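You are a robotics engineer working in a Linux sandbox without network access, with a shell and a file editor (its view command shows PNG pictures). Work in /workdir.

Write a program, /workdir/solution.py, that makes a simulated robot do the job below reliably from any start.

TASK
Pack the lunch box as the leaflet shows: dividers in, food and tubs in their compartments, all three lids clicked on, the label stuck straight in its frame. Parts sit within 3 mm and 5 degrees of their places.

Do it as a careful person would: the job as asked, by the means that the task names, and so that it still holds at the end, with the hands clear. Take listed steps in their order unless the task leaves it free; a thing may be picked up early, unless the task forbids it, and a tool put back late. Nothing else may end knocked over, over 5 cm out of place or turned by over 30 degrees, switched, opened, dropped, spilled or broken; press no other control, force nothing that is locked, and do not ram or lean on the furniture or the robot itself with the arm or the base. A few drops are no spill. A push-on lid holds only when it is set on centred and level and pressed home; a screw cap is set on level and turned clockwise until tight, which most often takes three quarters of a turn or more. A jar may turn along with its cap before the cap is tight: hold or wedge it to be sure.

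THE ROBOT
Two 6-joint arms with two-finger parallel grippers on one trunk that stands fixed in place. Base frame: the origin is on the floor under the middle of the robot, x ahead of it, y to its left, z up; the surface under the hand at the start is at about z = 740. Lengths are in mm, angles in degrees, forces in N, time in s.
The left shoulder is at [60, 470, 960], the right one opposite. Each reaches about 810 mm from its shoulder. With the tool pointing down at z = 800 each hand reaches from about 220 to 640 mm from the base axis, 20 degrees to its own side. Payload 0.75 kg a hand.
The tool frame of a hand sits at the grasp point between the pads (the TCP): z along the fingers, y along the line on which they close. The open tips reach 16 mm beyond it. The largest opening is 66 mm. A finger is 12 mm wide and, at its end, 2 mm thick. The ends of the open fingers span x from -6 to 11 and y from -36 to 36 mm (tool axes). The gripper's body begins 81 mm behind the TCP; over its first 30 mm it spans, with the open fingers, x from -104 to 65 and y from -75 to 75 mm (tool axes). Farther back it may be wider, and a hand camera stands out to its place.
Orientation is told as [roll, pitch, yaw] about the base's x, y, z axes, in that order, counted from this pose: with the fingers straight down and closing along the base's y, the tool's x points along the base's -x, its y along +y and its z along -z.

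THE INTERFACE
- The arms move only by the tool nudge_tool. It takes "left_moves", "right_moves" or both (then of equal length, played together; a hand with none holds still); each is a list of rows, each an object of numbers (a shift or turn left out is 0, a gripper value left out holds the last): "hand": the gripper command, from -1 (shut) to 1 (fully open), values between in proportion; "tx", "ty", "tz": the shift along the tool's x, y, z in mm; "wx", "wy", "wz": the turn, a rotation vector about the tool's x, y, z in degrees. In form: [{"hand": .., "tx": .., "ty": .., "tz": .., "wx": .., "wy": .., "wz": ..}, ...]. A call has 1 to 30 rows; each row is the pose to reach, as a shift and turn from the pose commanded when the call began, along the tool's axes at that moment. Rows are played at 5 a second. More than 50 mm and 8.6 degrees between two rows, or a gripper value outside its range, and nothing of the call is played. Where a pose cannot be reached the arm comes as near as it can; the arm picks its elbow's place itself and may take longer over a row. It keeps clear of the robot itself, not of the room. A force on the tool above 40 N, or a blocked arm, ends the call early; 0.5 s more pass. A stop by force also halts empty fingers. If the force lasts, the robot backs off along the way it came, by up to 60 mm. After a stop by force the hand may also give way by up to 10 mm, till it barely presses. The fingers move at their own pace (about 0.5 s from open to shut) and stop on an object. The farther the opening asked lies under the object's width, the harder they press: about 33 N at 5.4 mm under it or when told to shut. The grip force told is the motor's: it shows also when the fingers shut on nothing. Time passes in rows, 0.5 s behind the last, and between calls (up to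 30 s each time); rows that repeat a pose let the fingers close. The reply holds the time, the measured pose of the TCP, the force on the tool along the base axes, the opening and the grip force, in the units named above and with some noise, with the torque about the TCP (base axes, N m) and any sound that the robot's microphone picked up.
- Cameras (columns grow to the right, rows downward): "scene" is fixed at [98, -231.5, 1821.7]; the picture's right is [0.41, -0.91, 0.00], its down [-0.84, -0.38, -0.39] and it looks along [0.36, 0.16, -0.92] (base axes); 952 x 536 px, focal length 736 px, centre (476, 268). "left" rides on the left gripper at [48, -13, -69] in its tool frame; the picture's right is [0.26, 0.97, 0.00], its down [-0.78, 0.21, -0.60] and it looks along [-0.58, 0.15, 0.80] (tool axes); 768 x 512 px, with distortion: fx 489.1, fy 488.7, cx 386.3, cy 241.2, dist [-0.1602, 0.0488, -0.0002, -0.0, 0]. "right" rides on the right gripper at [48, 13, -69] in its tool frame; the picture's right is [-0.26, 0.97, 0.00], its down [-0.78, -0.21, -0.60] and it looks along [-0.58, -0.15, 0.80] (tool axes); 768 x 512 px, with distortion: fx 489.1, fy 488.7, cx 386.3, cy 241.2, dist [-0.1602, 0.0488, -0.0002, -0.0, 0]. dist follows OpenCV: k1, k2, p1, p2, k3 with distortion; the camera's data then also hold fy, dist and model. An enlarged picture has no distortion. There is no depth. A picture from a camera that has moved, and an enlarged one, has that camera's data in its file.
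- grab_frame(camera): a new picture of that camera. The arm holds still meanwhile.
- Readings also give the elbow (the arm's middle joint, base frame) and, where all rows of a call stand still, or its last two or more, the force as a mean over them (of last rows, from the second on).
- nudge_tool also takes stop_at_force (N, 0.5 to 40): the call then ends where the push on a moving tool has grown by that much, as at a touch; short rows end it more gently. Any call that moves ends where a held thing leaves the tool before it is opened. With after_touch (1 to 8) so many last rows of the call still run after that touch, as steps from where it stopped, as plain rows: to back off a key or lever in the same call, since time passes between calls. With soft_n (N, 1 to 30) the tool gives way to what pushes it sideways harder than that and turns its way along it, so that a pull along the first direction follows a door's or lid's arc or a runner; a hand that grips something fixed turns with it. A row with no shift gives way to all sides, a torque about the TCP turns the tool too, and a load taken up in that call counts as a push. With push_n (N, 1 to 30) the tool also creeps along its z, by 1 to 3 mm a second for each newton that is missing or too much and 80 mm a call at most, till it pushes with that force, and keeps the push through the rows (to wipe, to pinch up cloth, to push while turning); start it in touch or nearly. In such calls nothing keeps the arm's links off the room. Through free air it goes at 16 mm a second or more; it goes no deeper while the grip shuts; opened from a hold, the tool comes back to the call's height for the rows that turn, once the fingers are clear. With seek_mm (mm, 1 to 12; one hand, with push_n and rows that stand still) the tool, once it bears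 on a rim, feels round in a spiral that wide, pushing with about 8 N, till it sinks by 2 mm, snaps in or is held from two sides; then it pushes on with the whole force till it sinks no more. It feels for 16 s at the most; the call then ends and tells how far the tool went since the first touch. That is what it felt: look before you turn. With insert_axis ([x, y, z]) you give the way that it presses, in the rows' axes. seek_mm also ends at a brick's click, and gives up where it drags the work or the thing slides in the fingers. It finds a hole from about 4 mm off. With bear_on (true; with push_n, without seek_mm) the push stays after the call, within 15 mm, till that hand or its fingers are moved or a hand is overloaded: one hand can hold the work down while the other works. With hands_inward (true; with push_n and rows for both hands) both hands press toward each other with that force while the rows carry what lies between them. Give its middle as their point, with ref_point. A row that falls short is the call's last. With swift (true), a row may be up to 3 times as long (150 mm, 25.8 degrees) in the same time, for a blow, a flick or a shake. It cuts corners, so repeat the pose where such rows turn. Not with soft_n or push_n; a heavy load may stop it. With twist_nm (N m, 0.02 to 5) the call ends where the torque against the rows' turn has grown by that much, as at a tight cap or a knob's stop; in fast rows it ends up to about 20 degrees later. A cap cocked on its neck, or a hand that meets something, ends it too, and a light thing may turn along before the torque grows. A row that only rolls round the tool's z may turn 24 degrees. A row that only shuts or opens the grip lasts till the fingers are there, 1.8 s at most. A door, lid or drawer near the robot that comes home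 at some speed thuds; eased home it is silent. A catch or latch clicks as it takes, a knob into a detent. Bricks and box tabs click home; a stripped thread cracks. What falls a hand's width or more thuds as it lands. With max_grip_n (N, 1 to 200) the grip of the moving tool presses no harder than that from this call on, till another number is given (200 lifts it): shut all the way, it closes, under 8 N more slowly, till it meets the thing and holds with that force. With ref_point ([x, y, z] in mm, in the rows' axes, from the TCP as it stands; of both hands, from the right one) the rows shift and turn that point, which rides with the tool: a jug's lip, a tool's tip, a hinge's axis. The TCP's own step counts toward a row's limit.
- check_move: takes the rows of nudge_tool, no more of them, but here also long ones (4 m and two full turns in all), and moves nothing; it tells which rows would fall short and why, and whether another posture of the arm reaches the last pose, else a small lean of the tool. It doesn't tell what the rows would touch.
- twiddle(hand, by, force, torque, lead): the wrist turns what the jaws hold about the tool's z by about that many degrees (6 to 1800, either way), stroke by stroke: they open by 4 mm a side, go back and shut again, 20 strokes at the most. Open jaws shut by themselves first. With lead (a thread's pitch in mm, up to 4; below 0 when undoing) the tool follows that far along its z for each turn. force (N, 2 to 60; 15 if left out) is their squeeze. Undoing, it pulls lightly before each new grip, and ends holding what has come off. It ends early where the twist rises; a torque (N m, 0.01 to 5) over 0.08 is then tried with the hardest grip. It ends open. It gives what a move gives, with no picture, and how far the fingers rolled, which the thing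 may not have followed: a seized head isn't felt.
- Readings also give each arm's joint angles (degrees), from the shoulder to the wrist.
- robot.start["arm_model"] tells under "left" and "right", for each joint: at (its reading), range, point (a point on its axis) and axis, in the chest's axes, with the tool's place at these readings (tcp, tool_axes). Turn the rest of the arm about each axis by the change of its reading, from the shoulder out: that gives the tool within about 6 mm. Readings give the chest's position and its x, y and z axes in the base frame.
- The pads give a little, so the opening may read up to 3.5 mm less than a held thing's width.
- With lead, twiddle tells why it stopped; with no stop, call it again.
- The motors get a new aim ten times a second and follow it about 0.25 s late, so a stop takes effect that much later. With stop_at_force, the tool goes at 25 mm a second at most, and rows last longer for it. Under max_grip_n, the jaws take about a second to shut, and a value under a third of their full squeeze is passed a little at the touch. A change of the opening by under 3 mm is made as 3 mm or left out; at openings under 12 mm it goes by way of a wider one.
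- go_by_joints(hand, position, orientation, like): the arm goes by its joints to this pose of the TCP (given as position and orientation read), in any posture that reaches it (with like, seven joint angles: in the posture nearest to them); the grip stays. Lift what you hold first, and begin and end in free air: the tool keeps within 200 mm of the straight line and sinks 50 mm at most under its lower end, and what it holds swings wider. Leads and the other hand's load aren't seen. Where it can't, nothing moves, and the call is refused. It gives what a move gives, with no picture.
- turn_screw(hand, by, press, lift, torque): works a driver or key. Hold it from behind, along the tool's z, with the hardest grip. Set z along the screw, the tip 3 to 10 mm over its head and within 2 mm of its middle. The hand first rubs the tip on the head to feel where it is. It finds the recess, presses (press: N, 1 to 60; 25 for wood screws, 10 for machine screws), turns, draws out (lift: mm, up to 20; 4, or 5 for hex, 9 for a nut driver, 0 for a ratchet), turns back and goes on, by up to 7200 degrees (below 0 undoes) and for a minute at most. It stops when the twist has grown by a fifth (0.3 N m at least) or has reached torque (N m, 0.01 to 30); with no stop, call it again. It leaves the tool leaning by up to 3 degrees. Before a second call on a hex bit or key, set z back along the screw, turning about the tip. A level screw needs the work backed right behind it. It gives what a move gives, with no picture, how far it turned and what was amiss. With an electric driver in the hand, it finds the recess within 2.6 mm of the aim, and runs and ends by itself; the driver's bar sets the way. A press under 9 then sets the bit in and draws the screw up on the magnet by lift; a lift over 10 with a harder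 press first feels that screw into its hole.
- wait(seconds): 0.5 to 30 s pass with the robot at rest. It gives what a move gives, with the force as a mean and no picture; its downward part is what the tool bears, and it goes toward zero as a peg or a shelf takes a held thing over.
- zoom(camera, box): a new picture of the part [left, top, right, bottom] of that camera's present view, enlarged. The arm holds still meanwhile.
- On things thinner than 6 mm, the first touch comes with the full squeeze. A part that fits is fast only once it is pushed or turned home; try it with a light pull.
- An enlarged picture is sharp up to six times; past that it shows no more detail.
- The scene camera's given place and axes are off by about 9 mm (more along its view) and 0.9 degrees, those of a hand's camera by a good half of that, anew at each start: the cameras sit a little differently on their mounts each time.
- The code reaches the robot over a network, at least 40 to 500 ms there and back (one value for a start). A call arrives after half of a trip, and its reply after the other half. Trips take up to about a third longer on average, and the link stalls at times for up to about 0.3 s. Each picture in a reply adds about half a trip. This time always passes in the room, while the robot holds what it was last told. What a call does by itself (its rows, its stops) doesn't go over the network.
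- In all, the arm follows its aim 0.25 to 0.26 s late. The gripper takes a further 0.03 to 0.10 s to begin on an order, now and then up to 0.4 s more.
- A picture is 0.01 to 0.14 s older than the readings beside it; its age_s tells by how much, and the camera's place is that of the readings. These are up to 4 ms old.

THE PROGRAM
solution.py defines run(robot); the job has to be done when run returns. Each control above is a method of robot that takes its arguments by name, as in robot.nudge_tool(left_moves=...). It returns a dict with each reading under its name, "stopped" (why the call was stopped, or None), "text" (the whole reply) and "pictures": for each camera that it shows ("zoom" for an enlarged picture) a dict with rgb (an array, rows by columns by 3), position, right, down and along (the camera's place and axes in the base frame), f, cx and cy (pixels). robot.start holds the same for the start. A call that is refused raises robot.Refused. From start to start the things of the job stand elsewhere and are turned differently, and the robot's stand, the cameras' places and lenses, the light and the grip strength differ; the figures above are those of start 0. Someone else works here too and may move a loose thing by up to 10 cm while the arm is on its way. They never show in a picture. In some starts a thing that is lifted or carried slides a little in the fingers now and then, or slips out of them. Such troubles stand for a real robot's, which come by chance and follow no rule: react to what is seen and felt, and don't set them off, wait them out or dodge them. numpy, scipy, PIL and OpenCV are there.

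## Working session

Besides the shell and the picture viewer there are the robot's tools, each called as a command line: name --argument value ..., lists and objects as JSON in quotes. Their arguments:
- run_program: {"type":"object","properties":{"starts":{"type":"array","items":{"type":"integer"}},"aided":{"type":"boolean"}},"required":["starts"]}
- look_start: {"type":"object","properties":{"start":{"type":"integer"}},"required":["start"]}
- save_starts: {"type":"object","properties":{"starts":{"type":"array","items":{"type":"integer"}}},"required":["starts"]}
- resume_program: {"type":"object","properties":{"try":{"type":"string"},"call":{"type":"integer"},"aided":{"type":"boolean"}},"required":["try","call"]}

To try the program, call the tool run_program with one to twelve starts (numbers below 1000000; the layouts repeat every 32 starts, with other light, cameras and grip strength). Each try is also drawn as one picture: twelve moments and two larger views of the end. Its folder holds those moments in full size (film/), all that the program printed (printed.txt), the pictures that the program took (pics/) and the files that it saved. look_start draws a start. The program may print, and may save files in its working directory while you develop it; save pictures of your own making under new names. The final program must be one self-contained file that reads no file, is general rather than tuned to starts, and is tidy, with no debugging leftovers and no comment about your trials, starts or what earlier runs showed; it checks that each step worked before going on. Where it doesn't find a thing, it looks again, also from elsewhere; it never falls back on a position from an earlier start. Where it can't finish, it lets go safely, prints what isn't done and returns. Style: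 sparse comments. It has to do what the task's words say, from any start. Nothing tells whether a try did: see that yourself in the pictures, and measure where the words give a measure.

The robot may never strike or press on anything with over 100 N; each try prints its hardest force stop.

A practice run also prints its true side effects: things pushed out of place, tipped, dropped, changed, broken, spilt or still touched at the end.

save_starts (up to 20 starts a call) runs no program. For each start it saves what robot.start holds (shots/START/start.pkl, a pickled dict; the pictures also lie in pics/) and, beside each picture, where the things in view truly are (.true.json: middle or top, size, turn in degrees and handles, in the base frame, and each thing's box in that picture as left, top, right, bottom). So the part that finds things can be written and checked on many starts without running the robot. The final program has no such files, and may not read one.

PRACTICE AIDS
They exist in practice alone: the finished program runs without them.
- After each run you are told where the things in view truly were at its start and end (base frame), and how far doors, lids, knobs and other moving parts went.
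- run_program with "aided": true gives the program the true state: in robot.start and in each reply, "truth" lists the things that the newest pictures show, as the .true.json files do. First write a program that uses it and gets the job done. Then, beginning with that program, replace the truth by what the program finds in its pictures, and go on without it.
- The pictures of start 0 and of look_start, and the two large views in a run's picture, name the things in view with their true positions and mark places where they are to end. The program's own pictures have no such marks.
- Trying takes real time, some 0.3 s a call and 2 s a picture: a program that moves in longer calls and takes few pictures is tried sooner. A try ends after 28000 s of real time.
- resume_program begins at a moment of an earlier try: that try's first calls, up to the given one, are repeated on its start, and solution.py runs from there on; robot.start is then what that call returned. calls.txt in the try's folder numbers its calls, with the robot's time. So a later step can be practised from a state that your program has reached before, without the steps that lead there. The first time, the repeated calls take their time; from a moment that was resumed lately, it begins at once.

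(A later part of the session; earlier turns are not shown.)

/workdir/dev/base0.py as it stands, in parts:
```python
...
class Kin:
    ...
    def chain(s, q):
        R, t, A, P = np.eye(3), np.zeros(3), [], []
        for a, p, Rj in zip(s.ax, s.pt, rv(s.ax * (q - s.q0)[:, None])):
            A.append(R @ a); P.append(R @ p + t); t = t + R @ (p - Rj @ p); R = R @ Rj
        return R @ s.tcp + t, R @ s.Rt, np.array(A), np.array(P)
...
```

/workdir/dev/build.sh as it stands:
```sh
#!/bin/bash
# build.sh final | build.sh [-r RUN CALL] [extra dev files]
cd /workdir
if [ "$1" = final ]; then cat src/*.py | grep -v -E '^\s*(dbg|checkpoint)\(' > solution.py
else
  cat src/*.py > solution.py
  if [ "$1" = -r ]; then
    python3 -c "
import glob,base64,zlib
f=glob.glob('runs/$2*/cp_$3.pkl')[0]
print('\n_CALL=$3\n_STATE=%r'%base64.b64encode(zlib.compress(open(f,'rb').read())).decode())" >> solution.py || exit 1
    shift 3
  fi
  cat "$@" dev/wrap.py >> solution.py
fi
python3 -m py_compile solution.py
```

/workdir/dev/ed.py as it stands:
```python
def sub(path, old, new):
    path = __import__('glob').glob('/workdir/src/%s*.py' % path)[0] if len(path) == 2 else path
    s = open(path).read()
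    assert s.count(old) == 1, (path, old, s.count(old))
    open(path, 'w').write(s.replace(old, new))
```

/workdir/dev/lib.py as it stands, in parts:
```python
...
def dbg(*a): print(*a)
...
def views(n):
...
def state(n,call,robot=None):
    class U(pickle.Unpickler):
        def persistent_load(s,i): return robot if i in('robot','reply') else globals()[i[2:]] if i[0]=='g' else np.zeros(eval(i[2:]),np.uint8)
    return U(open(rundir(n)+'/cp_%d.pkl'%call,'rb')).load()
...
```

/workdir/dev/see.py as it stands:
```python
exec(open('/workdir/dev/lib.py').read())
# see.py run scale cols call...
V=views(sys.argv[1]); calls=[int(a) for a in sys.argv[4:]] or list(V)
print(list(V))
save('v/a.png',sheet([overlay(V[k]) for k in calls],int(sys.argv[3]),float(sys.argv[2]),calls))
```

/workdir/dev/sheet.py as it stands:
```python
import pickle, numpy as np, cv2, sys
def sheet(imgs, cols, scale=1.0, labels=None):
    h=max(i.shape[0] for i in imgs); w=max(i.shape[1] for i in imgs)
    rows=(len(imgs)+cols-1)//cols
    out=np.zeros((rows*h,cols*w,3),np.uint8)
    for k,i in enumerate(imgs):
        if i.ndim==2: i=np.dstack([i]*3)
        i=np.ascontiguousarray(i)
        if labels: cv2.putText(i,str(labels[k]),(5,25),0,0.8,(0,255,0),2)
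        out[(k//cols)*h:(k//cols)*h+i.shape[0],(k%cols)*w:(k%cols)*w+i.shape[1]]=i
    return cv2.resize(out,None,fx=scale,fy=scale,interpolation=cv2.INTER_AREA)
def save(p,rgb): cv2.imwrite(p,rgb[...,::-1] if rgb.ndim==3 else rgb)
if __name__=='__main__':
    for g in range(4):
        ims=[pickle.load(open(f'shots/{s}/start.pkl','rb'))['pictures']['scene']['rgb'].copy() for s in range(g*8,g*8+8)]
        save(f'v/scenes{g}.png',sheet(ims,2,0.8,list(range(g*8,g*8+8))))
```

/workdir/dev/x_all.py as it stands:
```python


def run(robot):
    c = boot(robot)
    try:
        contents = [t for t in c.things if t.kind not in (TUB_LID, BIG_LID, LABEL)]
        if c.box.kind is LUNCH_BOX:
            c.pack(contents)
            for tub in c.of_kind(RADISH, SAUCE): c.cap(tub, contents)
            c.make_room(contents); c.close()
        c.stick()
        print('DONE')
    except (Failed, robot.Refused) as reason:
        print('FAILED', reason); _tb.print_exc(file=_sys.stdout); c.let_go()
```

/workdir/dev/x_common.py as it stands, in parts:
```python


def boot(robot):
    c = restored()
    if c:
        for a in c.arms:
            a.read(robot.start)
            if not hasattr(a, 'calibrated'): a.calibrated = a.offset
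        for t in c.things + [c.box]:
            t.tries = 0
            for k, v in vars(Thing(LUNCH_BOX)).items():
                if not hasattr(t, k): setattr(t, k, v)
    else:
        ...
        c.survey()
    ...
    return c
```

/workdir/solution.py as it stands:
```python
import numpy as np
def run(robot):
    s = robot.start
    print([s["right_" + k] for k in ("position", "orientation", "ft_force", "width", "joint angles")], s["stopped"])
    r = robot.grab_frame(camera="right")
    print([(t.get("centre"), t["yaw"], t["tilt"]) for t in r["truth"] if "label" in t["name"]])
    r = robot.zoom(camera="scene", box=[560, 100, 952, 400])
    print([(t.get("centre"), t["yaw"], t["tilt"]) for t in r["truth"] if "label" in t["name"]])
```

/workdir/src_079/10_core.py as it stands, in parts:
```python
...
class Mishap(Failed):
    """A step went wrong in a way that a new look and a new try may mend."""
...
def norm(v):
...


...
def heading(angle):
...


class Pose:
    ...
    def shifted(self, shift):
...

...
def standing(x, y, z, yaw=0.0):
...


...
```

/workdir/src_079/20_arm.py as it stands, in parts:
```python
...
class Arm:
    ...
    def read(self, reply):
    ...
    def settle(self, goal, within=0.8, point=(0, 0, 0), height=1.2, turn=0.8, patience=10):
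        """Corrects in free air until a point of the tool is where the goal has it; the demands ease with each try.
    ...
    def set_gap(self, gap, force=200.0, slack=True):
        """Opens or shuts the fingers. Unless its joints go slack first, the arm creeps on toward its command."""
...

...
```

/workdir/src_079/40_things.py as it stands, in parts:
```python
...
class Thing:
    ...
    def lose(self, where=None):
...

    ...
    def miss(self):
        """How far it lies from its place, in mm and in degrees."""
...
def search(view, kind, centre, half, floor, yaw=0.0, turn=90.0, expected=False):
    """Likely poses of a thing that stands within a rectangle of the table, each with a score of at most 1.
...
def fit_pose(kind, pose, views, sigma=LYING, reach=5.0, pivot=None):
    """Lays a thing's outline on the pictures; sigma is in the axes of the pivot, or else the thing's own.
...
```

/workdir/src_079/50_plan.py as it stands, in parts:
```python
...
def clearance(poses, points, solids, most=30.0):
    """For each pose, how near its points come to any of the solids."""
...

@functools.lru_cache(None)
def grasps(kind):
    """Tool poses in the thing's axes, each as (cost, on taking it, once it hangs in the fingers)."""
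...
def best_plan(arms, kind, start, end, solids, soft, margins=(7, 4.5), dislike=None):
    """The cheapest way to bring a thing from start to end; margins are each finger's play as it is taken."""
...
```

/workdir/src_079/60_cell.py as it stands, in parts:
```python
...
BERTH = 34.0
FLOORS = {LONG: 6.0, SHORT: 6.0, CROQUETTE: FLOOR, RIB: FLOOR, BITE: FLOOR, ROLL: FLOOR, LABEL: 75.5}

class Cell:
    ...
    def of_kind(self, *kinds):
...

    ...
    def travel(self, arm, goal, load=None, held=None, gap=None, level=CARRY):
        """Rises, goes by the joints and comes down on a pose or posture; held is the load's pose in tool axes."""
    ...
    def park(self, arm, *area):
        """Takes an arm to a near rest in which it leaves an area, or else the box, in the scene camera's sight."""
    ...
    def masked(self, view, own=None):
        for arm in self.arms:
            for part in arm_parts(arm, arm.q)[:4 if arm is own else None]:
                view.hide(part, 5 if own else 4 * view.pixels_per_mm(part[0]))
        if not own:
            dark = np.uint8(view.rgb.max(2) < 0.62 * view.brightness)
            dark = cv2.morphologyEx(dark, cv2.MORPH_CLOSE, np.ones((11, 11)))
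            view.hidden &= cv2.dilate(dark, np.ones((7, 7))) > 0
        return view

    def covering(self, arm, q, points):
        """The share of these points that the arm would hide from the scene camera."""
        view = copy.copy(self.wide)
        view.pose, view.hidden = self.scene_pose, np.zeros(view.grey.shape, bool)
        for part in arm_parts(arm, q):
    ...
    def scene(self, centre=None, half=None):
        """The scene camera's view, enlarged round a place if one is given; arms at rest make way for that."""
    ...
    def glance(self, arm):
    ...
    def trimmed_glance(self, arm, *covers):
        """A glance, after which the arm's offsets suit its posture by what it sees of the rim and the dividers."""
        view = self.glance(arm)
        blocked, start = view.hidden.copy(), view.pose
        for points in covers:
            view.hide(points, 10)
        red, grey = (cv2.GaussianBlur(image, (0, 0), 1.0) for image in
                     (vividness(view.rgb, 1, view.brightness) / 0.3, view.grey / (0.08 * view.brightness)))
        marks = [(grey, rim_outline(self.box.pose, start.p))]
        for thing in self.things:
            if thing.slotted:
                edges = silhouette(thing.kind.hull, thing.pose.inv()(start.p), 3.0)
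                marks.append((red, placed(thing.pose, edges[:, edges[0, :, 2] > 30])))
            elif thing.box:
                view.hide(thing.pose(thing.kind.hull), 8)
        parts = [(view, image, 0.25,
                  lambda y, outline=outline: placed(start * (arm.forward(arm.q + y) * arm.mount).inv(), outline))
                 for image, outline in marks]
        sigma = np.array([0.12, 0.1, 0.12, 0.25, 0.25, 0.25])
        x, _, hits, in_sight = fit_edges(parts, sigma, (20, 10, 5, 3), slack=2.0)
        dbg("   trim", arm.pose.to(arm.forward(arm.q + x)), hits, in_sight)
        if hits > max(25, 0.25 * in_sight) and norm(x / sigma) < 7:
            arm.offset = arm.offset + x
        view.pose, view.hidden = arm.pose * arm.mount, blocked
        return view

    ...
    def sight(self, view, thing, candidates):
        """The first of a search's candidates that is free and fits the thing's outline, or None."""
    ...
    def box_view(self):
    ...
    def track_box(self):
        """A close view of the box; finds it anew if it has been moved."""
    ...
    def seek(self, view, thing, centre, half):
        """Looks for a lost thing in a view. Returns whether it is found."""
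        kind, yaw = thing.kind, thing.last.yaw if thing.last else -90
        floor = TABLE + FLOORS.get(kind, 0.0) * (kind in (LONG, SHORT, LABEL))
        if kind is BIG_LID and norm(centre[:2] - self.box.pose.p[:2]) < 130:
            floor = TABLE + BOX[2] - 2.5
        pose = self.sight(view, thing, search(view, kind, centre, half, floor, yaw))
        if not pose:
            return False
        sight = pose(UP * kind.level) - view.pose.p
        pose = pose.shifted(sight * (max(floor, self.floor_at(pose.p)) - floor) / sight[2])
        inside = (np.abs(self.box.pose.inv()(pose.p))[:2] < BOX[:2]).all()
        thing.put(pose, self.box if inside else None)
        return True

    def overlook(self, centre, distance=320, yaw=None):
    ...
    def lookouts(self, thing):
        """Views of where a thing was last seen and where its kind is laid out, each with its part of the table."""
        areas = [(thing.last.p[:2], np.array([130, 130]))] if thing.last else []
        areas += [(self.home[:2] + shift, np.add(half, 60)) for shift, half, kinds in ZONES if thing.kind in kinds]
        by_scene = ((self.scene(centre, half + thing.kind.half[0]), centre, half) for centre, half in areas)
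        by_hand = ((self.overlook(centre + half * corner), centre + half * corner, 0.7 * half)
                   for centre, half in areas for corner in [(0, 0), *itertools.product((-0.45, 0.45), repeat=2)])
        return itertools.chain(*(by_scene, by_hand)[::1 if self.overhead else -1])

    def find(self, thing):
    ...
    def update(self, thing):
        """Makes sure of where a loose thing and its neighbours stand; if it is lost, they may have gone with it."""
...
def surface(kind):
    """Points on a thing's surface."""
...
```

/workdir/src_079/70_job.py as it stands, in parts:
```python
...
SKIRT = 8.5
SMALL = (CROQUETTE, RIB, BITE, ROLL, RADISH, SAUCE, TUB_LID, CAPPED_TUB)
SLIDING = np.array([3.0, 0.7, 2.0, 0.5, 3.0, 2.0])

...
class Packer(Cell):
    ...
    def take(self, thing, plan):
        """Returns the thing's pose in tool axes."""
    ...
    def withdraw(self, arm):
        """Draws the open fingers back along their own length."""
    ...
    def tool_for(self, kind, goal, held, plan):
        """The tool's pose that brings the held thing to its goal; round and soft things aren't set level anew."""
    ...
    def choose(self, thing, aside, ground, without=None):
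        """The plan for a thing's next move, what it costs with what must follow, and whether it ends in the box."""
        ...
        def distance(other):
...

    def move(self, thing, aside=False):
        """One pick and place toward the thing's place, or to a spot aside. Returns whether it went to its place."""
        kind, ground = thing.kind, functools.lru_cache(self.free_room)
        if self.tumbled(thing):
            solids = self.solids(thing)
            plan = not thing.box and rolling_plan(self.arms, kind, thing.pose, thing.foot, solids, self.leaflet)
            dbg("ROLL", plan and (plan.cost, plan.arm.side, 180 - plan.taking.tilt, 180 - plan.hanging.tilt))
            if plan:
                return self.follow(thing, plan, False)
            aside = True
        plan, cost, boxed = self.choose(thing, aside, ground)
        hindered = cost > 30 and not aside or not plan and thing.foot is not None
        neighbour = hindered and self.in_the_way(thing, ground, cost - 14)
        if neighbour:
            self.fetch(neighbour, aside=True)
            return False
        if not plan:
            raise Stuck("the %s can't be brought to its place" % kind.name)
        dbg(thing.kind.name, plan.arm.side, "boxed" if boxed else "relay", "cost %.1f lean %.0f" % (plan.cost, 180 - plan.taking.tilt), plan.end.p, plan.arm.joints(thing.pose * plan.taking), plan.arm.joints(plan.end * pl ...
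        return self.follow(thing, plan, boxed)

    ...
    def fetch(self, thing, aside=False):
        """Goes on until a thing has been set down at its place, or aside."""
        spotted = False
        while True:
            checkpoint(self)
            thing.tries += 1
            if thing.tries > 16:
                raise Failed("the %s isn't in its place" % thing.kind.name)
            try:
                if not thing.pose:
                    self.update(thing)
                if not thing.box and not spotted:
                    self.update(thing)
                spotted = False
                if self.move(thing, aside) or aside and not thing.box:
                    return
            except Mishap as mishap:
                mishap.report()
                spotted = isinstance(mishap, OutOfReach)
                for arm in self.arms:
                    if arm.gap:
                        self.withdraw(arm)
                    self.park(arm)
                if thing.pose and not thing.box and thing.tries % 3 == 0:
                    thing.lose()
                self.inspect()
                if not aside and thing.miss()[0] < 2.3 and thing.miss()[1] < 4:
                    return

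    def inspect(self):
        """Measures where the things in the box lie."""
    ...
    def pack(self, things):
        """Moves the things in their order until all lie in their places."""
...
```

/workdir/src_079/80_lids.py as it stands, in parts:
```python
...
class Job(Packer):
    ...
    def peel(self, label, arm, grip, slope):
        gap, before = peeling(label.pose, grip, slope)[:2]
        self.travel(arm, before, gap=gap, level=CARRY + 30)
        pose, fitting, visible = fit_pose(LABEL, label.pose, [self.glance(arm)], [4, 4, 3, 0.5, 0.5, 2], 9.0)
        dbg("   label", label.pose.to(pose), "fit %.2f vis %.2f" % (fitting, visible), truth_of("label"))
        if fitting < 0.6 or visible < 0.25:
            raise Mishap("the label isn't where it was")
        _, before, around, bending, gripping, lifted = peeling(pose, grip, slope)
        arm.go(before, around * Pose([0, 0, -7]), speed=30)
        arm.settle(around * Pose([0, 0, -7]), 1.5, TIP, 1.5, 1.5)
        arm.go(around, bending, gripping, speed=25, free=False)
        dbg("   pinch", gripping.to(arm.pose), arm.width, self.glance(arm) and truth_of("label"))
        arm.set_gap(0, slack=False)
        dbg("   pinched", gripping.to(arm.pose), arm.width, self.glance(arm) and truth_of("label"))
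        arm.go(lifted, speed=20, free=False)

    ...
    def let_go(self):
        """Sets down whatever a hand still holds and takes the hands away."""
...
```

```bash
cd /workdir && for d in $(grep -l "left the tool" runs/*/dev.txt | xargs -n1 dirname); do awk -v d=${d:5} '/ (left|right) (boxed|relay) cost/{n=$0; sub(/^\[[0-9]+\] /,"",n); sub(/ cost.*/,"",n)} /left the tool/{match($0,/row [0-9]+/); s=s" | "n" "substr($0,RSTART,RLENGTH)} /^(DONE|FAILED)/{r=substr($0,1,48)} END{print d, s, "=>", r}' $d/dev.txt; done | cut -c1-190
```

```text
038_start0  | chicken bite right boxed row 7 => DONE
038_start37  | chicken bite right boxed row 8 => FAILED the long divider doesn't go into its plac
040_start26  | long divider right boxed row 5 => DONE
041_start18  | chicken bite right boxed row 4 => DONE
041_start21  | chicken bite right boxed row 8 => DONE
041_start46  | croquette right boxed row 7 => FAILED the big lid can't be brought to its place
042_start12  | chicken bite right boxed row 4 => FAILED the box isn't to be found
042_start26  | chicken bite right boxed row 4 | big lid right boxed row 5 => DONE
042_start37  | croquette left relay row 15 | chicken bite right boxed row 8 | chicken bite right boxed row 4 => FAILED the chicken bite can't be brought to its 
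042_start46  | chicken bite right boxed row 1 | chicken bite right boxed row 1 => DONE
045_start0  | long divider right boxed row 12 => FAILED the long divider isn't to be found
045_start19  | chicken bite right relay row 12 => DONE
051_start0  | rib left relay row 6 => DONE
051_start10  | chicken bite right boxed row 8 | chicken bite right boxed row 7 => DONE
051_start13  | chicken bite right boxed row 6 => FAILED the big lid doesn't click on
051_start25  | croquette right boxed row 8 => DONE
054_start33  | chicken bite right relay row 7 => DONE
055_start67  | chicken bite left relay row 8 => DONE
055_start69  | croquette left relay row 9 => DONE
060_start103  | radish tub right boxed row 8 => DONE
060_start105  | rib right boxed row 7 => DONE
060_start109  | croquette left boxed row 7 | chicken bite right boxed row 8 | big lid right boxed row 9 | big lid right boxed row 8 => DONE
060_start76  | croquette left relay row 7 | chicken bite right boxed row 14 => FAILED the label isn't seen over its frame
069_start203  | long divider right boxed row 7 => FAILED the long divider isn't to be found
070_start203  |  row 1 => 
072_start200  | rib left relay row 8 => DONE
072_start230  | rib right boxed row 6 => DONE
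073_start153  | long divider right boxed row 6 => DONE
074_start115  | chicken bite left boxed row 3 => DONE
075_start158  | long divider right boxed row 9 => DONE
075_start169  | croquette right boxed row 7 | chicken bite left relay row 7 => DONE
076_start171  | chicken bite right boxed row 6 => DONE
080_start421  | chicken bite right boxed row 20 => FAILED the chicken bite can't be brought to its 
```

```bash
cd /workdir && cat > dev/labfit.py <<'E'
exec(open('/workdir/dev/lib.py').read())
import re
rng=np.random.default_rng(0)
S=[4,4,3,0.5,0.5,2]
def multi(prior,v,starts,pen=0.006):
    fits=[fit_pose(LABEL,prior*Pose([0,y,z]),[v],S,r) for y,z,r in starts]
    return max(fits,key=lambda f:f[1]-pen*norm(f[0].p-prior.p))
METH={'one':[(0,0,9.0)],'z5':[(0,z,9.0) for z in (0,-3,3,-6,6)],'z5r4':[(0,z,4.0) for z in (0,-3,3,-6,6)],'z7r3':[(0,z,3.0) for z in (0,-2,2,-4,4,-6,6)]}
res={k:[] for k in METH}
for d in sorted(glob.glob('runs/07[356]_*')+glob.glob('runs/080_*'))[int(sys.argv[1])::2]:
    m=re.search(r'\[(\d+)\]    label \[(.*?)\] fit (\S+) vis (\S+) \[\(\[(.*?)\], (\S+),',open(d+'/dev.txt').read())
    if not m: continue
    try: v=views(d[5:])[int(m[1])]
    except Exception as e: print(d,e); continue
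    t=np.array(eval(m[5])); yaw=float(m[6]); g=standing(*t,yaw)
    fits=[fit_pose(LABEL,g*Pose([x,0,z]),[v],[8,8,3,0.5,0.5,3],6.0) for z in (0,-3,3,-6,6) for x in (-5,5)]
    ref=max(fits,key=lambda f:f[1]-0.002*abs(f[0].p[2]-815.5)*3)
    out=''
    priors=[standing(*(ref[0].p+rng.normal(size=3)*[3.5,3.5,2]),ref[0].yaw+rng.normal()) for k in range(6)]
    for k,st in METH.items():
        e=[norm(multi(p,v,st)[0].p-ref[0].p) for p in priors]; res[k]+=e; out+=' %s %.1f'%(k,max(e))
    print(d[5:],'logged',np.round(np.array(m[2].split(),float)[:3],1),m[3],'ref %.2f'%ref[1],out,flush=True)
for k,e in res.items(): print(k,np.percentile(e,[50,90,97]),(np.array(e)>5).mean())
E
(OMP_NUM_THREADS=1 timeout 550 python3 dev/labfit.py 0 > /tmp/l0.txt 2>&1 &  OMP_NUM_THREADS=1 timeout 550 python3 dev/labfit.py 1 > /tmp/l1.txt 2>&1; wait); tail -n 14 /tmp/l0.txt; tail -n 4 /tmp/l1.txt
```

```text
075_start166 logged [-2.   0.7  1.3] 0.99 ref 0.99  one 0.2 z5 0.3 z5r4 0.2 z7r3 0.2
075_start168 logged [-1.   0.4  0.9] 0.99 ref 0.99  one 17.0 z5 0.3 z5r4 0.3 z7r3 5.9
076_start115 logged [-3.3 -1.9  1.6] 0.99 ref 0.98  one 0.2 z5 0.3 z5r4 2.1 z7r3 2.0
076_start170 logged [-3.3 -1.1  1.3] 1.00 ref 1.00  one 0.2 z5 0.3 z5r4 0.3 z7r3 0.3
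076_start172 logged [-1.9  1.2  0.7] 1.00 ref 1.00  one 0.2 z5 0.3 z5r4 15.0 z7r3 15.3
076_start174 logged [-1.5 -0.2  1.7] 0.98 ref 0.98  one 0.3 z5 0.5 z5r4 2.3 z7r3 0.7
076_start176 logged [-0.7  1.4  1.1] 1.00 ref 1.00  one 0.8 z5 1.3 z5r4 1.3 z7r3 1.1
076_start203 logged [-1.2 -0.8  1.3] 1.00 ref 1.00  one 12.2 z5 0.3 z5r4 9.0 z7r3 8.9
080_start325 logged [-2.5  0.4  0.8] 1.00 ref 1.00  one 0.1 z5 0.2 z5r4 11.9 z7r3 15.9
080_start415 logged [-1.7  0.7  1.6] 1.00 ref 1.00  one 23.2 z5 0.2 z5r4 0.2 z7r3 13.9
one [0.11 0.56 6.54] 0.03333333333333333
z5 [0.15 0.44 1.67] 0.0
z5r4 [0.13 1.39 9.66] 0.058333333333333334
z7r3 [ 0.16  6.42 13.92] 0.11666666666666667
one [0.08 0.35 7.14] 0.03333333333333333
z5 [0.11 0.28 0.44] 0.008333333333333333
z5r4 [ 0.09  0.31 13.25] 0.06666666666666667
z7r3 [ 0.1   0.37 12.55] 0.09166666666666666
```

```bash
cd /workdir && python3 - <<'E'
exec(open('dev/ed.py').read())
sub('80','''        pose, fitting, visible = fit_pose(LABEL, label.pose, [self.glance(arm)], [4, 4, 3, 0.5, 0.5, 2], 9.0)
''','''        view = self.glance(arm)
        # At so flat an angle its print is easily taken for its edge, so the fit starts from several heights.
        fits = [fit_pose(LABEL, label.pose.up(z), [view], [4, 4, 3, 0.5, 0.5, 2], 9.0) for z in (0, -3, 3, -6, 6)]
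        pose, fitting, visible = max(fits, key=lambda fit: fit[1] - 0.006 * norm(fit[0].p - label.pose.p))
''')
sub('80','''        if fitting < 0.6 or visible < 0.25:
            raise Mishap("the label isn't where it was")''','''        if fitting < 0.6 or visible < 0.25 or norm(pose.p - label.pose.p) > 12:
            raise Mishap("the label isn't where it was")''')
sub('80','''        arm.go(around, bending, gripping, speed=25, free=False)
''','''        done = arm.go(around, bending, gripping, speed=25, free=False)
''')
sub('80','''        arm.set_gap(0, slack=False)
        dbg("   pinched"''','''        if not done or arm.set_gap(0, slack=False) > 2.5:
            arm.set_gap(gap)
            arm.go(before, speed=25, free=False)
            raise Mishap("the fingers missed the label")
        dbg("   pinched"''')
sub('60','''        thing.put(pose, self.box if inside else None)
        return True
''','''        if inside and thing.falls:
            pose = self.landed(thing, pose, sight / sight[2])
        thing.put(pose, self.box if inside else None)
        return True

    def landed(self, thing, pose, sight):
        """Raises a fallen thing along the line of sight if it lies on something else rather than on the floor."""
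        poses = [pose.shifted(sight * rise) for rise in range(50)]
        room = clearance(poses, surface(thing.kind), self.solids(thing))
        dbg("   landed", room[::3])
        return pose if room[0] > -5 else poses[np.argmax(room > -1.5)]
''')
E
grep -h "pinched" runs/07[2-6]*/dev.txt | sed -E 's/.*\] ([0-9.-]+) .*/\1/' | sort -n | uniq -c | tail -4
cat > dev/perch.py <<'E'
exec(open('/workdir/dev/lib.py').read())
c=state('080_start421',341); V=views('080_start421'); print([k for k in V if k>338])
t=[t for t in c.things if not t.pose][0]; v=V[343]
print(c.seek(v,t,np.array([370.,-200]),60), t.pose.p, v.pose.p)
for s in c.solids(t):
    d=s.distance(t.pose(t.kind.hull)).min()
    if d<4: print(s.pose.p,s.half,d)
solids=c.solids(t); goal=c.box.pose*t.place
for d in ([0,0,0],[0,0,3],[0,0,-3],[-2,-2,0],[-3,-3,0],[-4,-4,0]):
    p=best_plan(c.arms,t.kind,t.pose.shifted(d),goal,solids,c.leaflet,(4,2.5,1))
    print(d,p and (p.cost,p.gap,p.arm.side,180-p.taking.tilt,p.taking.yaw))
E
python3 dev/perch.py | cut -c1-200
```

```text
     29 0.0
      5 0.1
      6 0.2
      5 0.3
[341, 342, 343, 344, 345]
      traced chicken bite [ 380.76 -196.72  740.  ] -0.0 fit 0.75 vis 1.00 like 0.80 
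   landed [-1.43 -2.22 -2.86 -3.52 -3.58 -3.18 -2.33 -0.94  0.23  0.37  0.47  1.14  2.76  4.47  6.87  9.09 11.66]
True [ 379.7  -196.84  744.  ] [ 100.69 -228.57 1807.36]
[ 396.46 -216.56  765.  ] [123.    1.5  25. ] -1.381203676009117
[ 305.7  -185.02  764.  ] [85.   1.5 20. ] 0.07896749198908681
[ 350.3  -222.12  758.45] [31.1  19.4  14.45] -1.4324960742029766
[0, 0, 0] None
[0, 0, 3] None
[0, 0, -3] None
[-2, -2, 0] None
[-3, -3, 0] None
[-4, -4, 0] None
```

```bash
cd /workdir && python3 - <<'E'
exec(open('dev/ed.py').read())
sub('60','''        poses = [pose.shifted(sight * rise) for rise in range(50)]
        room = clearance(poses, surface(thing.kind), self.solids(thing))
        dbg("   landed", room[::3])
        return pose if room[0] > -5 else poses[np.argmax(room > -1.5)]
''','''        kind, poses = thing.kind, [pose.shifted(sight * rise) for rise in range(50)]
        radius = (kind.half[1] + kind.height / 2) / 2
        core = kind.hull[::4] * [*(1 - radius / kind.half), 0] + UP * kind.height / 2
        room = clearance(poses, core, self.solids(thing)) - radius
        dbg("   landed", room[::3])
        return pose if room[0] > -4 else poses[np.argmax(room > -1)]
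''')
E
sed -i 's/^t=\[t for t in c.things if not t.pose\]\[0\]; v=V\[343\]/&; c.of_kind(RIB)[0].seat=c.of_kind(RIB)[0].place/' dev/perch.py
python3 dev/perch.py | cut -c1-200
```

```text
[341, 342, 343, 344, 345]
      traced chicken bite [ 380.76 -196.72  740.  ] -0.0 fit 0.75 vis 1.00 like 0.80 
   landed [ -8.3   -9.1   -9.82 -10.05  -9.71  -8.83  -7.48  -5.75  -3.73  -1.48   0.53   1.43   2.77   4.48   6.47   8.66  11.01]
True [ 372.26 -197.69  772.  ] [ 100.69 -228.57 1807.36]
[ 396.46 -216.56  765.  ] [123.    1.5  25. ] 2.722871306741558
[ 305.7  -185.02  764.  ] [85.   1.5 20. ] 0.2846744769695322
[ 353.19 -221.06  758.45] [31.1  19.4  14.45] 0.6583743349073803
[0, 0, 0] (np.float64(7.1387761431564485), 42.3, 'right', 0.0, -165.00000000000003)
[0, 0, 3] (np.float64(3.975273266969273), 42.3, 'right', 0.0, -165.00000000000003)
[0, 0, -3] (np.float64(18.655893672908395), 39.3, 'right', 10.000000000000028, -135.0)
[-2, -2, 0] (np.float64(7.138641139919222), 42.3, 'right', 0.0, -165.00000000000003)
[-3, -3, 0] (np.float64(7.1190998611121135), 42.3, 'right', 5.0, -135.0)
[-4, -4, 0] (np.float64(6.714718331974562), 42.3, 'right', 0.0, -135.0)
```

```bash
cd /workdir && python3 - <<'E'
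exec(open('dev/ed.py').read())
sub('60','''        kind, poses = thing.kind, [pose.shifted(sight * rise) for rise in range(50)]
        radius = (kind.half[1] + kind.height / 2) / 2
        core = kind.hull[::4] * [*(1 - radius / kind.half), 0] + UP * kind.height / 2
        room = clearance(poses, core, self.solids(thing)) - radius
        dbg("   landed", room[::3])
        return pose if room[0] > -4 else poses[np.argmax(room > -1)]
''','''        poses = [pose.shifted(sight * rise) for rise in range(50)]
        dbg("   landed", elbow_room(thing.kind, poses, self.solids(thing))[::3])
        return poses[np.argmax(elbow_room(thing.kind, poses, self.solids(thing)) > -3.5)]
''')
sub('60','''        if inside and thing.falls:
''','''        if inside and thing.falls and kind in SMALL:
''')
sub('70','''SMALL = (CROQUETTE, RIB, BITE, ROLL, RADISH, SAUCE, TUB_LID, CAPPED_TUB)
''','')
sub('60','''FLOORS = {''','''SMALL = (CROQUETTE, RIB, BITE, ROLL, RADISH, SAUCE, TUB_LID, CAPPED_TUB)
FLOORS = {''')
sub('50','''@functools.lru_cache(None)
def grasps(kind):''','''def elbow_room(kind, poses, solids):
    """The same for a rounded thing, and below zero by how deep it would be inside them."""
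    radius = (kind.half[1] + kind.height / 2) / 2
    core = kind.hull[::4] * [*(1 - radius / kind.half), 0] + UP * kind.height / 2
    return clearance(poses, core, solids) - radius


@functools.lru_cache(None)
def grasps(kind):''')
sub('70','''        plan, cost, boxed = self.choose(thing, aside, ground)
        hindered''','''        plan, cost, boxed = self.choose(thing, aside, ground)
        for _ in range(2):
            if cost > 30 and thing.box and thing.falls and kind in SMALL:
                self.loosen(thing)
                plan, cost, boxed = self.choose(thing, aside, ground)
        hindered''')
sub('70','''    def move(self, thing, aside=False):''','''    def loosen(self, thing):
        """Takes a thing to lie a little off the walls that it leans on; the fingers push it there as they go down."""
        poses = [thing.pose.shifted(2.5 * heading(angle)) for angle in range(0, 360, 30)]
        solids = self.solids(*self.of_kind(*SMALL))
        thing.put(poses[elbow_room(thing.kind, poses, solids).argmax()], self.box)

    def move(self, thing, aside=False):''')
sub('70','''                if thing.pose and not thing.box and thing.tries % 3 == 0:
                    thing.lose()
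''','''                if thing.pose and not thing.box and thing.tries % 3 == 0:
                    thing.lose()
                if not thing.pose and thing.falls:
                    self.track_box()
                    self.update(thing)
''')
E
python3 dev/perch.py | cut -c1-200; grep -n "checkpoint" runs/080_start421/dev.txt | tail -3; dev/build.sh -r 080_start421 330 dev/x_common.py dev/x_all.py; cat dev/ev.sh
```

```text
[341, 342, 343, 344, 345]
      traced chicken bite [ 380.76 -196.72  740.  ] -0.0 fit 0.75 vis 1.00 like 0.80 
   landed [ -8.3   -9.1   -9.82 -10.05  -9.71  -8.83  -7.48  -5.75  -3.73  -1.48   0.53   1.43   2.77   4.48   6.47   8.66  11.01]
True [ 373.05 -197.6   769.  ] [ 100.69 -228.57 1807.36]
[ 396.46 -216.56  765.  ] [123.    1.5  25. ] 1.920534861366617
[ 305.7  -185.02  764.  ] [85.   1.5 20. ] 0.13720913191165574
[ 353.19 -221.06  758.45] [31.1  19.4  14.45] -1.7304603224885042
[0, 0, 0] (np.float64(18.690137429133546), 39.3, 'right', 10.000000000000028, -135.0)
[0, 0, 3] (np.float64(7.1382086967384), 42.3, 'right', 0.0, -165.00000000000003)
[0, 0, -3] (np.float64(32.755803082001215), 42.3, 'right', 11.999999999999972, -165.00000000000003)
[-2, -2, 0] (np.float64(13.914093454311123), 36.3, 'right', 0.0, -135.0)
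[-3, -3, 0] (np.float64(11.586913187228562), 36.3, 'right', 0.0, -135.0)
[-4, -4, 0] (np.float64(9.525449146197834), 36.3, 'right', 0.0, -135.0)
291:== checkpoint 315 t 615.6
303:== checkpoint 330 t 649.4
329:== checkpoint 341 t 672.7
#!/bin/bash
# ev.sh run first last [drop] : the log between two calls without routine lines
awk -v a=$2 -v b=$3 '{ if (match($0,/^\[[0-9]+\]/)) n=substr($0,2,RLENGTH-2)+0; if (n>=a && n<=b) print }' /workdir/runs/$1/dev.txt | grep -v -E "${4:-sight|traced|lies| way | came }" | cut -c1-${5:-190}
```

resume_program --try "runs/080_start421" --call 330 --aided true

```text
start 421: the program ran to its end; ended at 1280 s after 383 calls; force stops 0; side effects: none; picture: runs/084_start421/film.png
truly, at the start (base frame, mm): cream lunch box middle [299.0, -238.0, 765.0], turned -85.0 degrees; long divider middle [515.0, -206.0, 766.0], turned -102.0 degrees; short divider middle [446.0, -192.0, 766.0], turned -102.0 degrees; short divider middle [480.0, -199.0, 766.0], turned -102.0 degrees; small croquette middle [338.0, 209.0, 759.0], turned -84.0 degrees; glazed rib middle [349.0, 109.0, 758.0], turned -84.0 degrees; rice roll slice middle [358.0, 14.0, 755.0], turned -84.0 degrees; rice roll slice middle [282.0, 7.0, 755.0], turned -84.0 degrees; chicken bite middle [261.0, 205.0, 758.0], turned -84.0 degrees; chicken bite middle [267.0, 139.0, 758.0], turned -84.0 degrees; chicken bite middle [274.0, 72.0, 758.0], turned -84.0 degrees; radish tub middle [622.0, 123.0, 755.0], turned 12.0 degrees; sauce tub middle [474.0, 216.0, 755.0], turned -62.0 degrees; lunch box label middle [508.0, -510.0, 815.0], turned -89.0 degrees; round tub lid middle [488.0, 2.0, 745.0], turned -18.0 degrees; round tub lid middle [518.0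, 116.0, 745.0], turned -173.0 degrees
truly, at the end (base frame, mm): cream lunch box middle [305.0, -234.0, 765.0], turned -85.0 degrees; long divider middle [305.0, -234.0, 764.0], turned -85.0 degrees; short divider middle [308.0, -274.0, 764.0], turned -175.0 degrees; short divider middle [301.0, -194.0, 764.0], turned -175.0 degrees; small croquette middle [341.0, -149.0, 759.0], turned -85.0 degrees; glazed rib middle [348.0, -230.0, 758.0], turned -85.0 degrees; rice roll slice middle [273.0, -154.0, 755.0], turned -94.0 degrees; rice roll slice middle [235.0, -159.0, 755.0], turned -58.0 degrees; chicken bite middle [375.0, -327.0, 758.0], turned -108.0 degrees; chicken bite middle [336.0, -312.0, 758.0], turned -122.0 degrees; chicken bite middle [370.0, -289.0, 758.0], turned -139.0 degrees; radish tub middle [261.0, -239.0, 759.0], turned -42.0 degrees; sauce tub middle [269.0, -319.0, 759.0], turned -117.0 degrees; lunch box label middle [305.0, -233.0, 793.0], turned -85.0 degrees; round tub lid middle [261.0, -239.0, 773.0], turned 32.0 degrees; round tub lid middle [269.0, -319.0, 773.0], turned 132.0 degrees
```

```bash
cd /workdir; grep -c "left the tool" runs/084_start421/dev.txt; dev/ev.sh 084_start421 330 365 "sight|traced|lies| way | came |lower" 150 | head -24;  dev/build.sh -r 080_start421 341 dev/x_common.py dev/x_all.py
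```

```text
0
[331] chicken bite right boxed cost 4.9 lean 5 [ 343.44 -303.5   744.  ] [67.42 59.88 47.37 -1.36 69.24 24.11] [ 30.33  19.01 128.71  -3.74  28.86  29
[334]    spot [ 0.04 -0.83  0.  ]
[339]    grip [ 1.77 -1.34 -0.7  -0.55  0.04  0.23] width 33.2 force 2.6
[343]    trim [-0.1   0.26 -0.19  0.07  0.01 -0.09] 44 47
[343]    in hand [-0.63  0.14  1.37 -0.    0.    0.  ] fit 0.96 vis 0.62 [ 343.59 -301.21  803.  ] -39.2 0.8 [([343.0, -305.0, 817.0], -122.0, 3)]
[359]    release [-0.41 -0.11  1.27 -0.1  -0.39  0.07] [ 3.8  1.7 -3.7]
== checkpoint 362 t 696.2
[363] rice roll right boxed cost 3.5 lean 0 [ 238.37 -151.56  744.  ] [ 64.67  48.28  70.3    0.8   62.48 -99.33] [  59.89   24.41  117.66    0.75   3
```

```bash
cd /workdir && sed 's/^        if c.box.kind is LUNCH_BOX:/        t = [t for t in c.things if not t.pose][0]; r = c.of_kind(RIB)[0]; r.seat = r.place; c.track_box(); c.update(t); c.inspect(); c.fetch(t); c.inspect(); c.pack([x for x in contents if x.box or x.kind is BITE]); print("DONE"); return\n&/' dev/x_all.py > dev/x_perch.py && dev/build.sh -r 080_start421 341 dev/x_common.py dev/x_perch.py
```

```text
(no output)
```

resume_program --try "runs/080_start421" --call 341 --aided true

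```text
start 421: the program ran to its end; ended at 785 s after 47 calls; force stops 0; side effects: none; picture: runs/085_start421/film.png
truly, at the start (base frame, mm): cream lunch box middle [299.0, -238.0, 765.0], turned -85.0 degrees; long divider middle [515.0, -206.0, 766.0], turned -102.0 degrees; short divider middle [446.0, -192.0, 766.0], turned -102.0 degrees; short divider middle [480.0, -199.0, 766.0], turned -102.0 degrees; small croquette middle [338.0, 209.0, 759.0], turned -84.0 degrees; glazed rib middle [349.0, 109.0, 758.0], turned -84.0 degrees; rice roll slice middle [358.0, 14.0, 755.0], turned -84.0 degrees; rice roll slice middle [282.0, 7.0, 755.0], turned -84.0 degrees; chicken bite middle [261.0, 205.0, 758.0], turned -84.0 degrees; chicken bite middle [267.0, 139.0, 758.0], turned -84.0 degrees; chicken bite middle [274.0, 72.0, 758.0], turned -84.0 degrees; radish tub middle [622.0, 123.0, 755.0], turned 12.0 degrees; sauce tub middle [474.0, 216.0, 755.0], turned -62.0 degrees; lunch box label middle [508.0, -510.0, 815.0], turned -89.0 degrees; round tub lid middle [488.0, 2.0, 745.0], turned -18.0 degrees; round tub lid middle [518.0, 116.0, 745.0], turned -173.0 degrees
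truly, at the end (base frame, mm): cream lunch box middle [310.0, -230.0, 765.0], turned -85.0 degrees; long divider middle [310.0, -230.0, 764.0], turned -85.0 degrees; short divider middle [314.0, -270.0, 764.0], turned -175.0 degrees; short divider middle [306.0, -190.0, 764.0], turned -175.0 degrees; small croquette middle [346.0, -145.0, 759.0], turned -85.0 degrees; glazed rib middle [354.0, -226.0, 758.0], turned -84.0 degrees; rice roll slice middle [358.0, 14.0, 755.0], turned -84.0 degrees; rice roll slice middle [282.0, 7.0, 755.0], turned -84.0 degrees; chicken bite middle [380.0, -323.0, 758.0], turned -108.0 degrees; chicken bite middle [403.0, -361.0, 754.0], turned -97.0 degrees; chicken bite middle [375.0, -285.0, 758.0], turned -139.0 degrees; radish tub middle [622.0, 123.0, 755.0], turned 12.0 degrees; sauce tub middle [474.0, 216.0, 755.0], turned -62.0 degrees; lunch box label middle [508.0, -510.0, 815.0], turned -89.0 degrees; round tub lid middle [488.0, 2.0, 745.0], turned -18.0 degrees; round tub lid middle [518.0, 116.0, 745.0], turned -173.0 degrees
```

```bash
cd /workdir; dev/ev.sh 085_start421 341 400 "sight|lies|traced (rib|croq)| way | came " 170 | grep -v -E "^  |375.0, -285|380.0, -323" | head -40; grep FAILED runs/085_start421/dev.txt
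```

```text
[344]    mishap the right hand was stopped on its way
FAILED the chicken bite isn't to be found
Traceback (most recent call last):
<run_path>.Failed: the chicken bite isn't to be found
real 77 s, cpu 5 s, sim 784.9
FAILED the chicken bite isn't to be found
```

```bash
cd /workdir && head -12 runs/085_start421/dev.txt | cut -c1-200; grep -c . runs/085_start421/dev.txt;  grep -E "traced" runs/085_start421/dev.txt | cut -c1-160 | head; python3 dev/see.py 085_start421 0.5 3 342 343 346 | cut -c1-200
```

```text
[342]       sight box [ 309.92 -225.5   740.  ] -84.0 score 1 fit 0.96 vis 1.00 [([310.0, -230.0, 765.0], -85.0, 0)]
[344]    mishap the right hand was stopped on its way
[349]       way [ 1.56  5.34 -1.95 -0.96  0.43  0.67]
[350]       came [ 0.03  3.39 -3.28 -0.85  0.15  0.18]
[353]       way [ 0.77 -0.2  -1.22 -0.33  0.28 -0.07]
[354]       came [ 1.15  1.52 -2.63 -0.52 -0.23 -0.06]
[357]       way [ 0.98 -1.11 -1.79 -0.47  0.17 -0.23]
[358]       came [-0.2  -1.84 -4.37 -0.62  0.02  0.06]
[361]       way [-0.87 -1.01 -2.04 -0.23  0.36 -0.29]
[362]       came [ 1.12 -0.53 -2.24 -0.2   0.3   0.09]
[365]       way [ 0.61 -2.26 -3.96 -0.8   0.69  0.05]
[366]       came [ 0.07 -0.36 -4.11 -0.77  0.2   0.15]
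37
[342, 343, 347, 348, 351, 355, 359, 363, 367, 371, 375, 379, 383, 387]Traceback (most recent call last):
  File "/workdir/dev/see.py", line 5, in <module>
    save('v/a.png',sheet([overlay(V[k]) for k in calls],int(sys.argv[3]),float(sys.argv[2]),calls))
                                  ~^^^
  File "<string>", line 65, in __getitem__
KeyError: 346
```

```bash
cd /workdir && python3 dev/see.py 085_start421 0.5 3 342 343 347 >/dev/null; grep -n "<call" runs/085_start421/dev.txt | cut -c1-250; head -5 runs/085_start421/calls.txt; sed -n '339,346p' runs/085_start421/calls.txt
```

```text
1 3.5 s nudge_tool
2 7.8 s nudge_tool
3 7.9 s grab_frame
4 9.4 s zoom
5 17.4 s nudge_tool
339 668.4 s nudge_tool
340 672.0 s nudge_tool
341 672.2 s zoom
342 672.4 s zoom
343 673.0 s zoom
344 675.0 s nudge_tool
345 676.8 s nudge_tool
346 678.0 s nudge_tool
```

View /workdir/runs/085_start421/film.png

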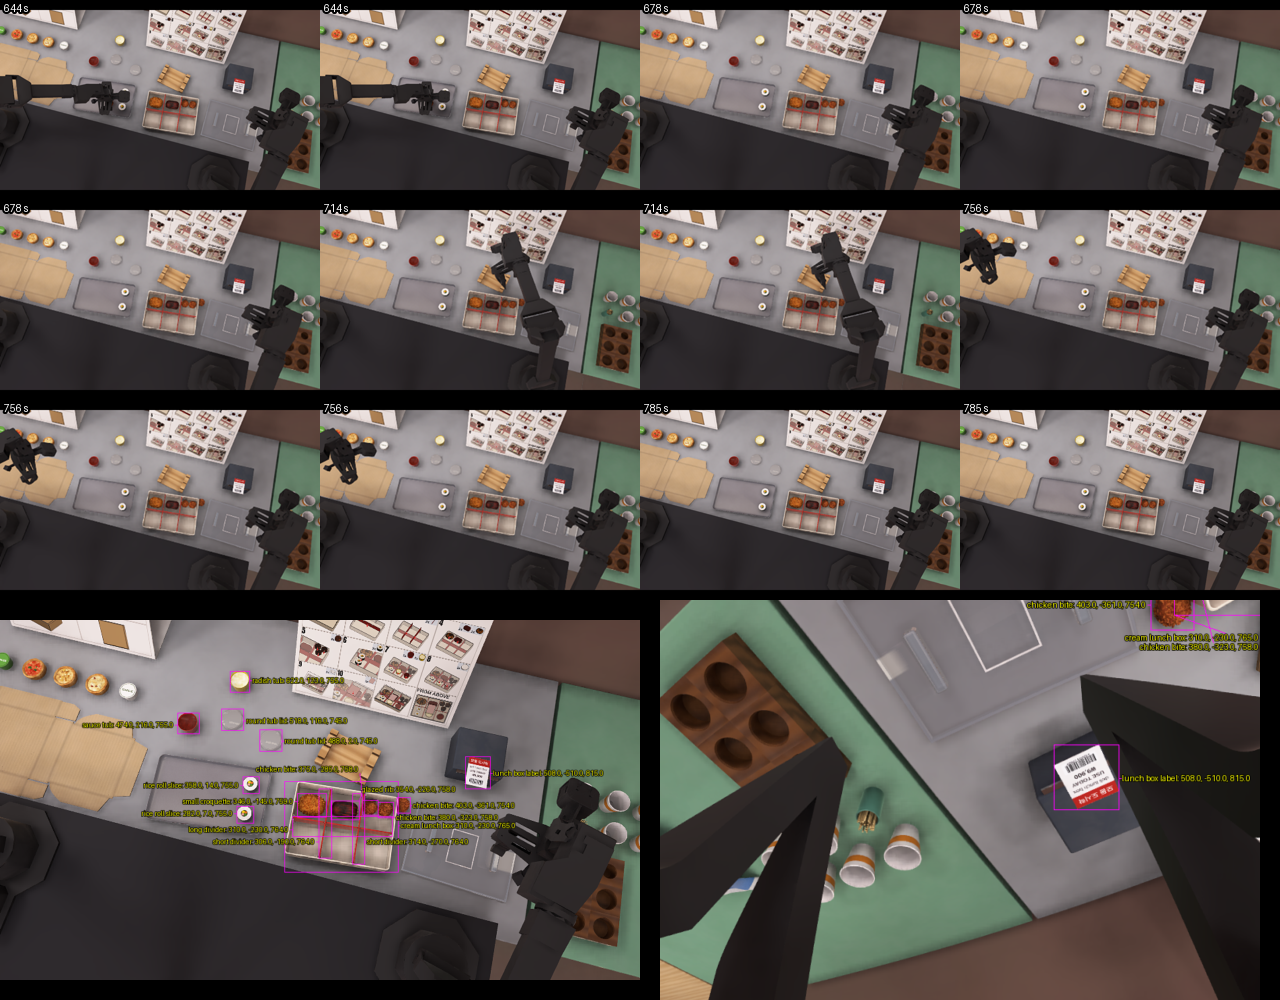

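```bash
cd /workdir && python3 - <<'E'
exec(open('dev/ed.py').read())
sub('60','''        return itertools.chain(*(by_scene, by_hand)[::1 if self.overhead else -1])
''','''        farther = ((self.scene(centre, 150), centre, 115) for shift in itertools.product((0, -220, 220), repeat=2)
                   if thing.last and any(shift) for centre in [thing.last.p[:2] + shift])
        return itertools.chain(*(by_scene, by_hand)[::1 if self.overhead else -1], farther)
''')
sub('60','''        """Views of where a thing was last seen and where its kind is laid out, each with its part of the table."""''',
'''        """Views of where a thing was last seen, where its kind is laid out and farther round, each with its area."""''')
sub('70','''                for arm in self.arms:
                    if arm.gap:
                        self.withdraw(arm)
                    self.park(arm)
                if thing.pose and not thing.box and thing.tries % 3 == 0:
                    thing.lose()
                if not thing.pose and thing.falls:
                    self.track_box()
                    self.update(thing)
                self.inspect()
                if not aside and thing.miss()[0] < 2.3 and thing.miss()[1] < 4:
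                    return
''','''                self.regroup(thing)
                if not aside and thing.miss()[0] < 2.3 and thing.miss()[1] < 4:
                    return

    def regroup(self, thing):
        """Takes the hands away after a mishap with a thing and looks at how all stands."""
        for arm in self.arms:
            if arm.gap:
                self.withdraw(arm)
            self.park(arm)
        if thing.pose and not thing.box and thing.tries % 3 == 0:
            thing.lose()
        if not thing.pose and thing.falls:
            self.track_box()
            self.update(thing)
        self.inspect()
''')
E
cat > dev/x_drop.py <<'E'


def drop(c, t, x, y):
    if not t.box: c.update(t)
    plan = c.choose(t, False, functools.lru_cache(c.free_room))[0]
    held = c.take(t, plan); arm = plan.arm
    tool = c.tool_for(t.kind, plan.end, held, plan)
    tool = tool.shifted(c.box.pose([x, y, 74]) - plan.end.p)
    t.lose(); c.travel(arm, tool, t, held, level=CARRY + 10); arm.settle(tool, 2)
    arm.set_gap(arm.width + 10)
    t.falls += 1; t.lose((arm.pose * held).p); t.tries = t.placings = 0


def run(robot):
    c = boot(robot)
    contents = [t for t in c.things if t.kind not in (TUB_LID, BIG_LID, LABEL)]
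    try:
        for k, x, y in DROPS:
            t = contents[k]
            c.pack([o for o in contents[:k] if not o.box])
            for o in contents: o.tries = 0
            drop(c, t, x, y); c.park(c.right); c.park(c.left); c.box_view(); n0 = robot.n
            name = t.kind.name.split()[-1] if t.kind is not ROLL else 'roll'
            print('DROP', t.kind.name, x, y, 'call', robot.n, [(np.round(c.box.pose.inv()(o['centre'])).tolist(), o['tilt']) for o in robot.truth if name in o['name']])
            c.regroup(t)
            print('DROP  seen', c.box.pose.inv()(t.pose(UP * t.kind.height / 2)).round(), t.foot)
            c.fetch(t); c.inspect(); c.pack([o for o in contents if o.box or o is t or o in contents[:k]])
            print('DROP  done in', robot.n - n0, 'calls, tries', t.tries, [(np.round(c.box.pose.inv()(o['centre'])).tolist(), o['tilt']) for o in robot.truth if name in o['name']])
        print('DONE')
    except (Failed, robot.Refused) as reason:
        print('FAILED', reason); _tb.print_exc(file=_sys.stdout); c.let_go()
E
echo "DROPS = [(7, -20, 64), (7, 18, 20), (7, -60, 68), (7, 81, 55), (9, -81, -45), (9, -60, -20)]" > dev/x_d.py; dev/build.sh -r 080_start421 330 dev/x_common.py dev/x_d.py dev/x_drop.py
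```

```text
(no output)
```

resume_program --try "runs/080_start421" --call 330 --aided true

```text
start 421: the program ran to its end; ended at 1559 s after 331 calls; force stops 0; side effects: none; picture: runs/086_start421/film.png
truly, at the start (base frame, mm): cream lunch box middle [299.0, -238.0, 765.0], turned -85.0 degrees; long divider middle [515.0, -206.0, 766.0], turned -102.0 degrees; short divider middle [446.0, -192.0, 766.0], turned -102.0 degrees; short divider middle [480.0, -199.0, 766.0], turned -102.0 degrees; small croquette middle [338.0, 209.0, 759.0], turned -84.0 degrees; glazed rib middle [349.0, 109.0, 758.0], turned -84.0 degrees; rice roll slice middle [358.0, 14.0, 755.0], turned -84.0 degrees; rice roll slice middle [282.0, 7.0, 755.0], turned -84.0 degrees; chicken bite middle [261.0, 205.0, 758.0], turned -84.0 degrees; chicken bite middle [267.0, 139.0, 758.0], turned -84.0 degrees; chicken bite middle [274.0, 72.0, 758.0], turned -84.0 degrees; radish tub middle [622.0, 123.0, 755.0], turned 12.0 degrees; sauce tub middle [474.0, 216.0, 755.0], turned -62.0 degrees; lunch box label middle [508.0, -510.0, 815.0], turned -89.0 degrees; round tub lid middle [488.0, 2.0, 745.0], turned -18.0 degrees; round tub lid middle [518.0, 116.0, 745.0], turned -173.0 degrees
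truly, at the end (base frame, mm): cream lunch box middle [313.0, -228.0, 765.0], turned -85.0 degrees; long divider middle [312.0, -228.0, 764.0], turned -85.0 degrees; short divider middle [316.0, -268.0, 764.0], turned -175.0 degrees; short divider middle [308.0, -188.0, 764.0], turned -175.0 degrees; small croquette middle [348.0, -144.0, 759.0], turned -85.0 degrees; glazed rib middle [353.0, -227.0, 758.0], turned -80.0 degrees; rice roll slice middle [358.0, 14.0, 755.0], turned -84.0 degrees; rice roll slice middle [282.0, 7.0, 755.0], turned -84.0 degrees; chicken bite middle [383.0, -322.0, 758.0], turned -108.0 degrees; chicken bite middle [382.0, -199.0, 761.0], turned -97.0 degrees; chicken bite middle [378.0, -284.0, 758.0], turned -139.0 degrees; radish tub middle [622.0, 123.0, 755.0], turned 12.0 degrees; sauce tub middle [474.0, 216.0, 755.0], turned -62.0 degrees; lunch box label middle [508.0, -510.0, 815.0], turned -89.0 degrees; round tub lid middle [488.0, 2.0, 745.0], turned -18.0 degrees; round tub lid middle [518.0, 116.0, 745.0], turned -173.0 degrees
```

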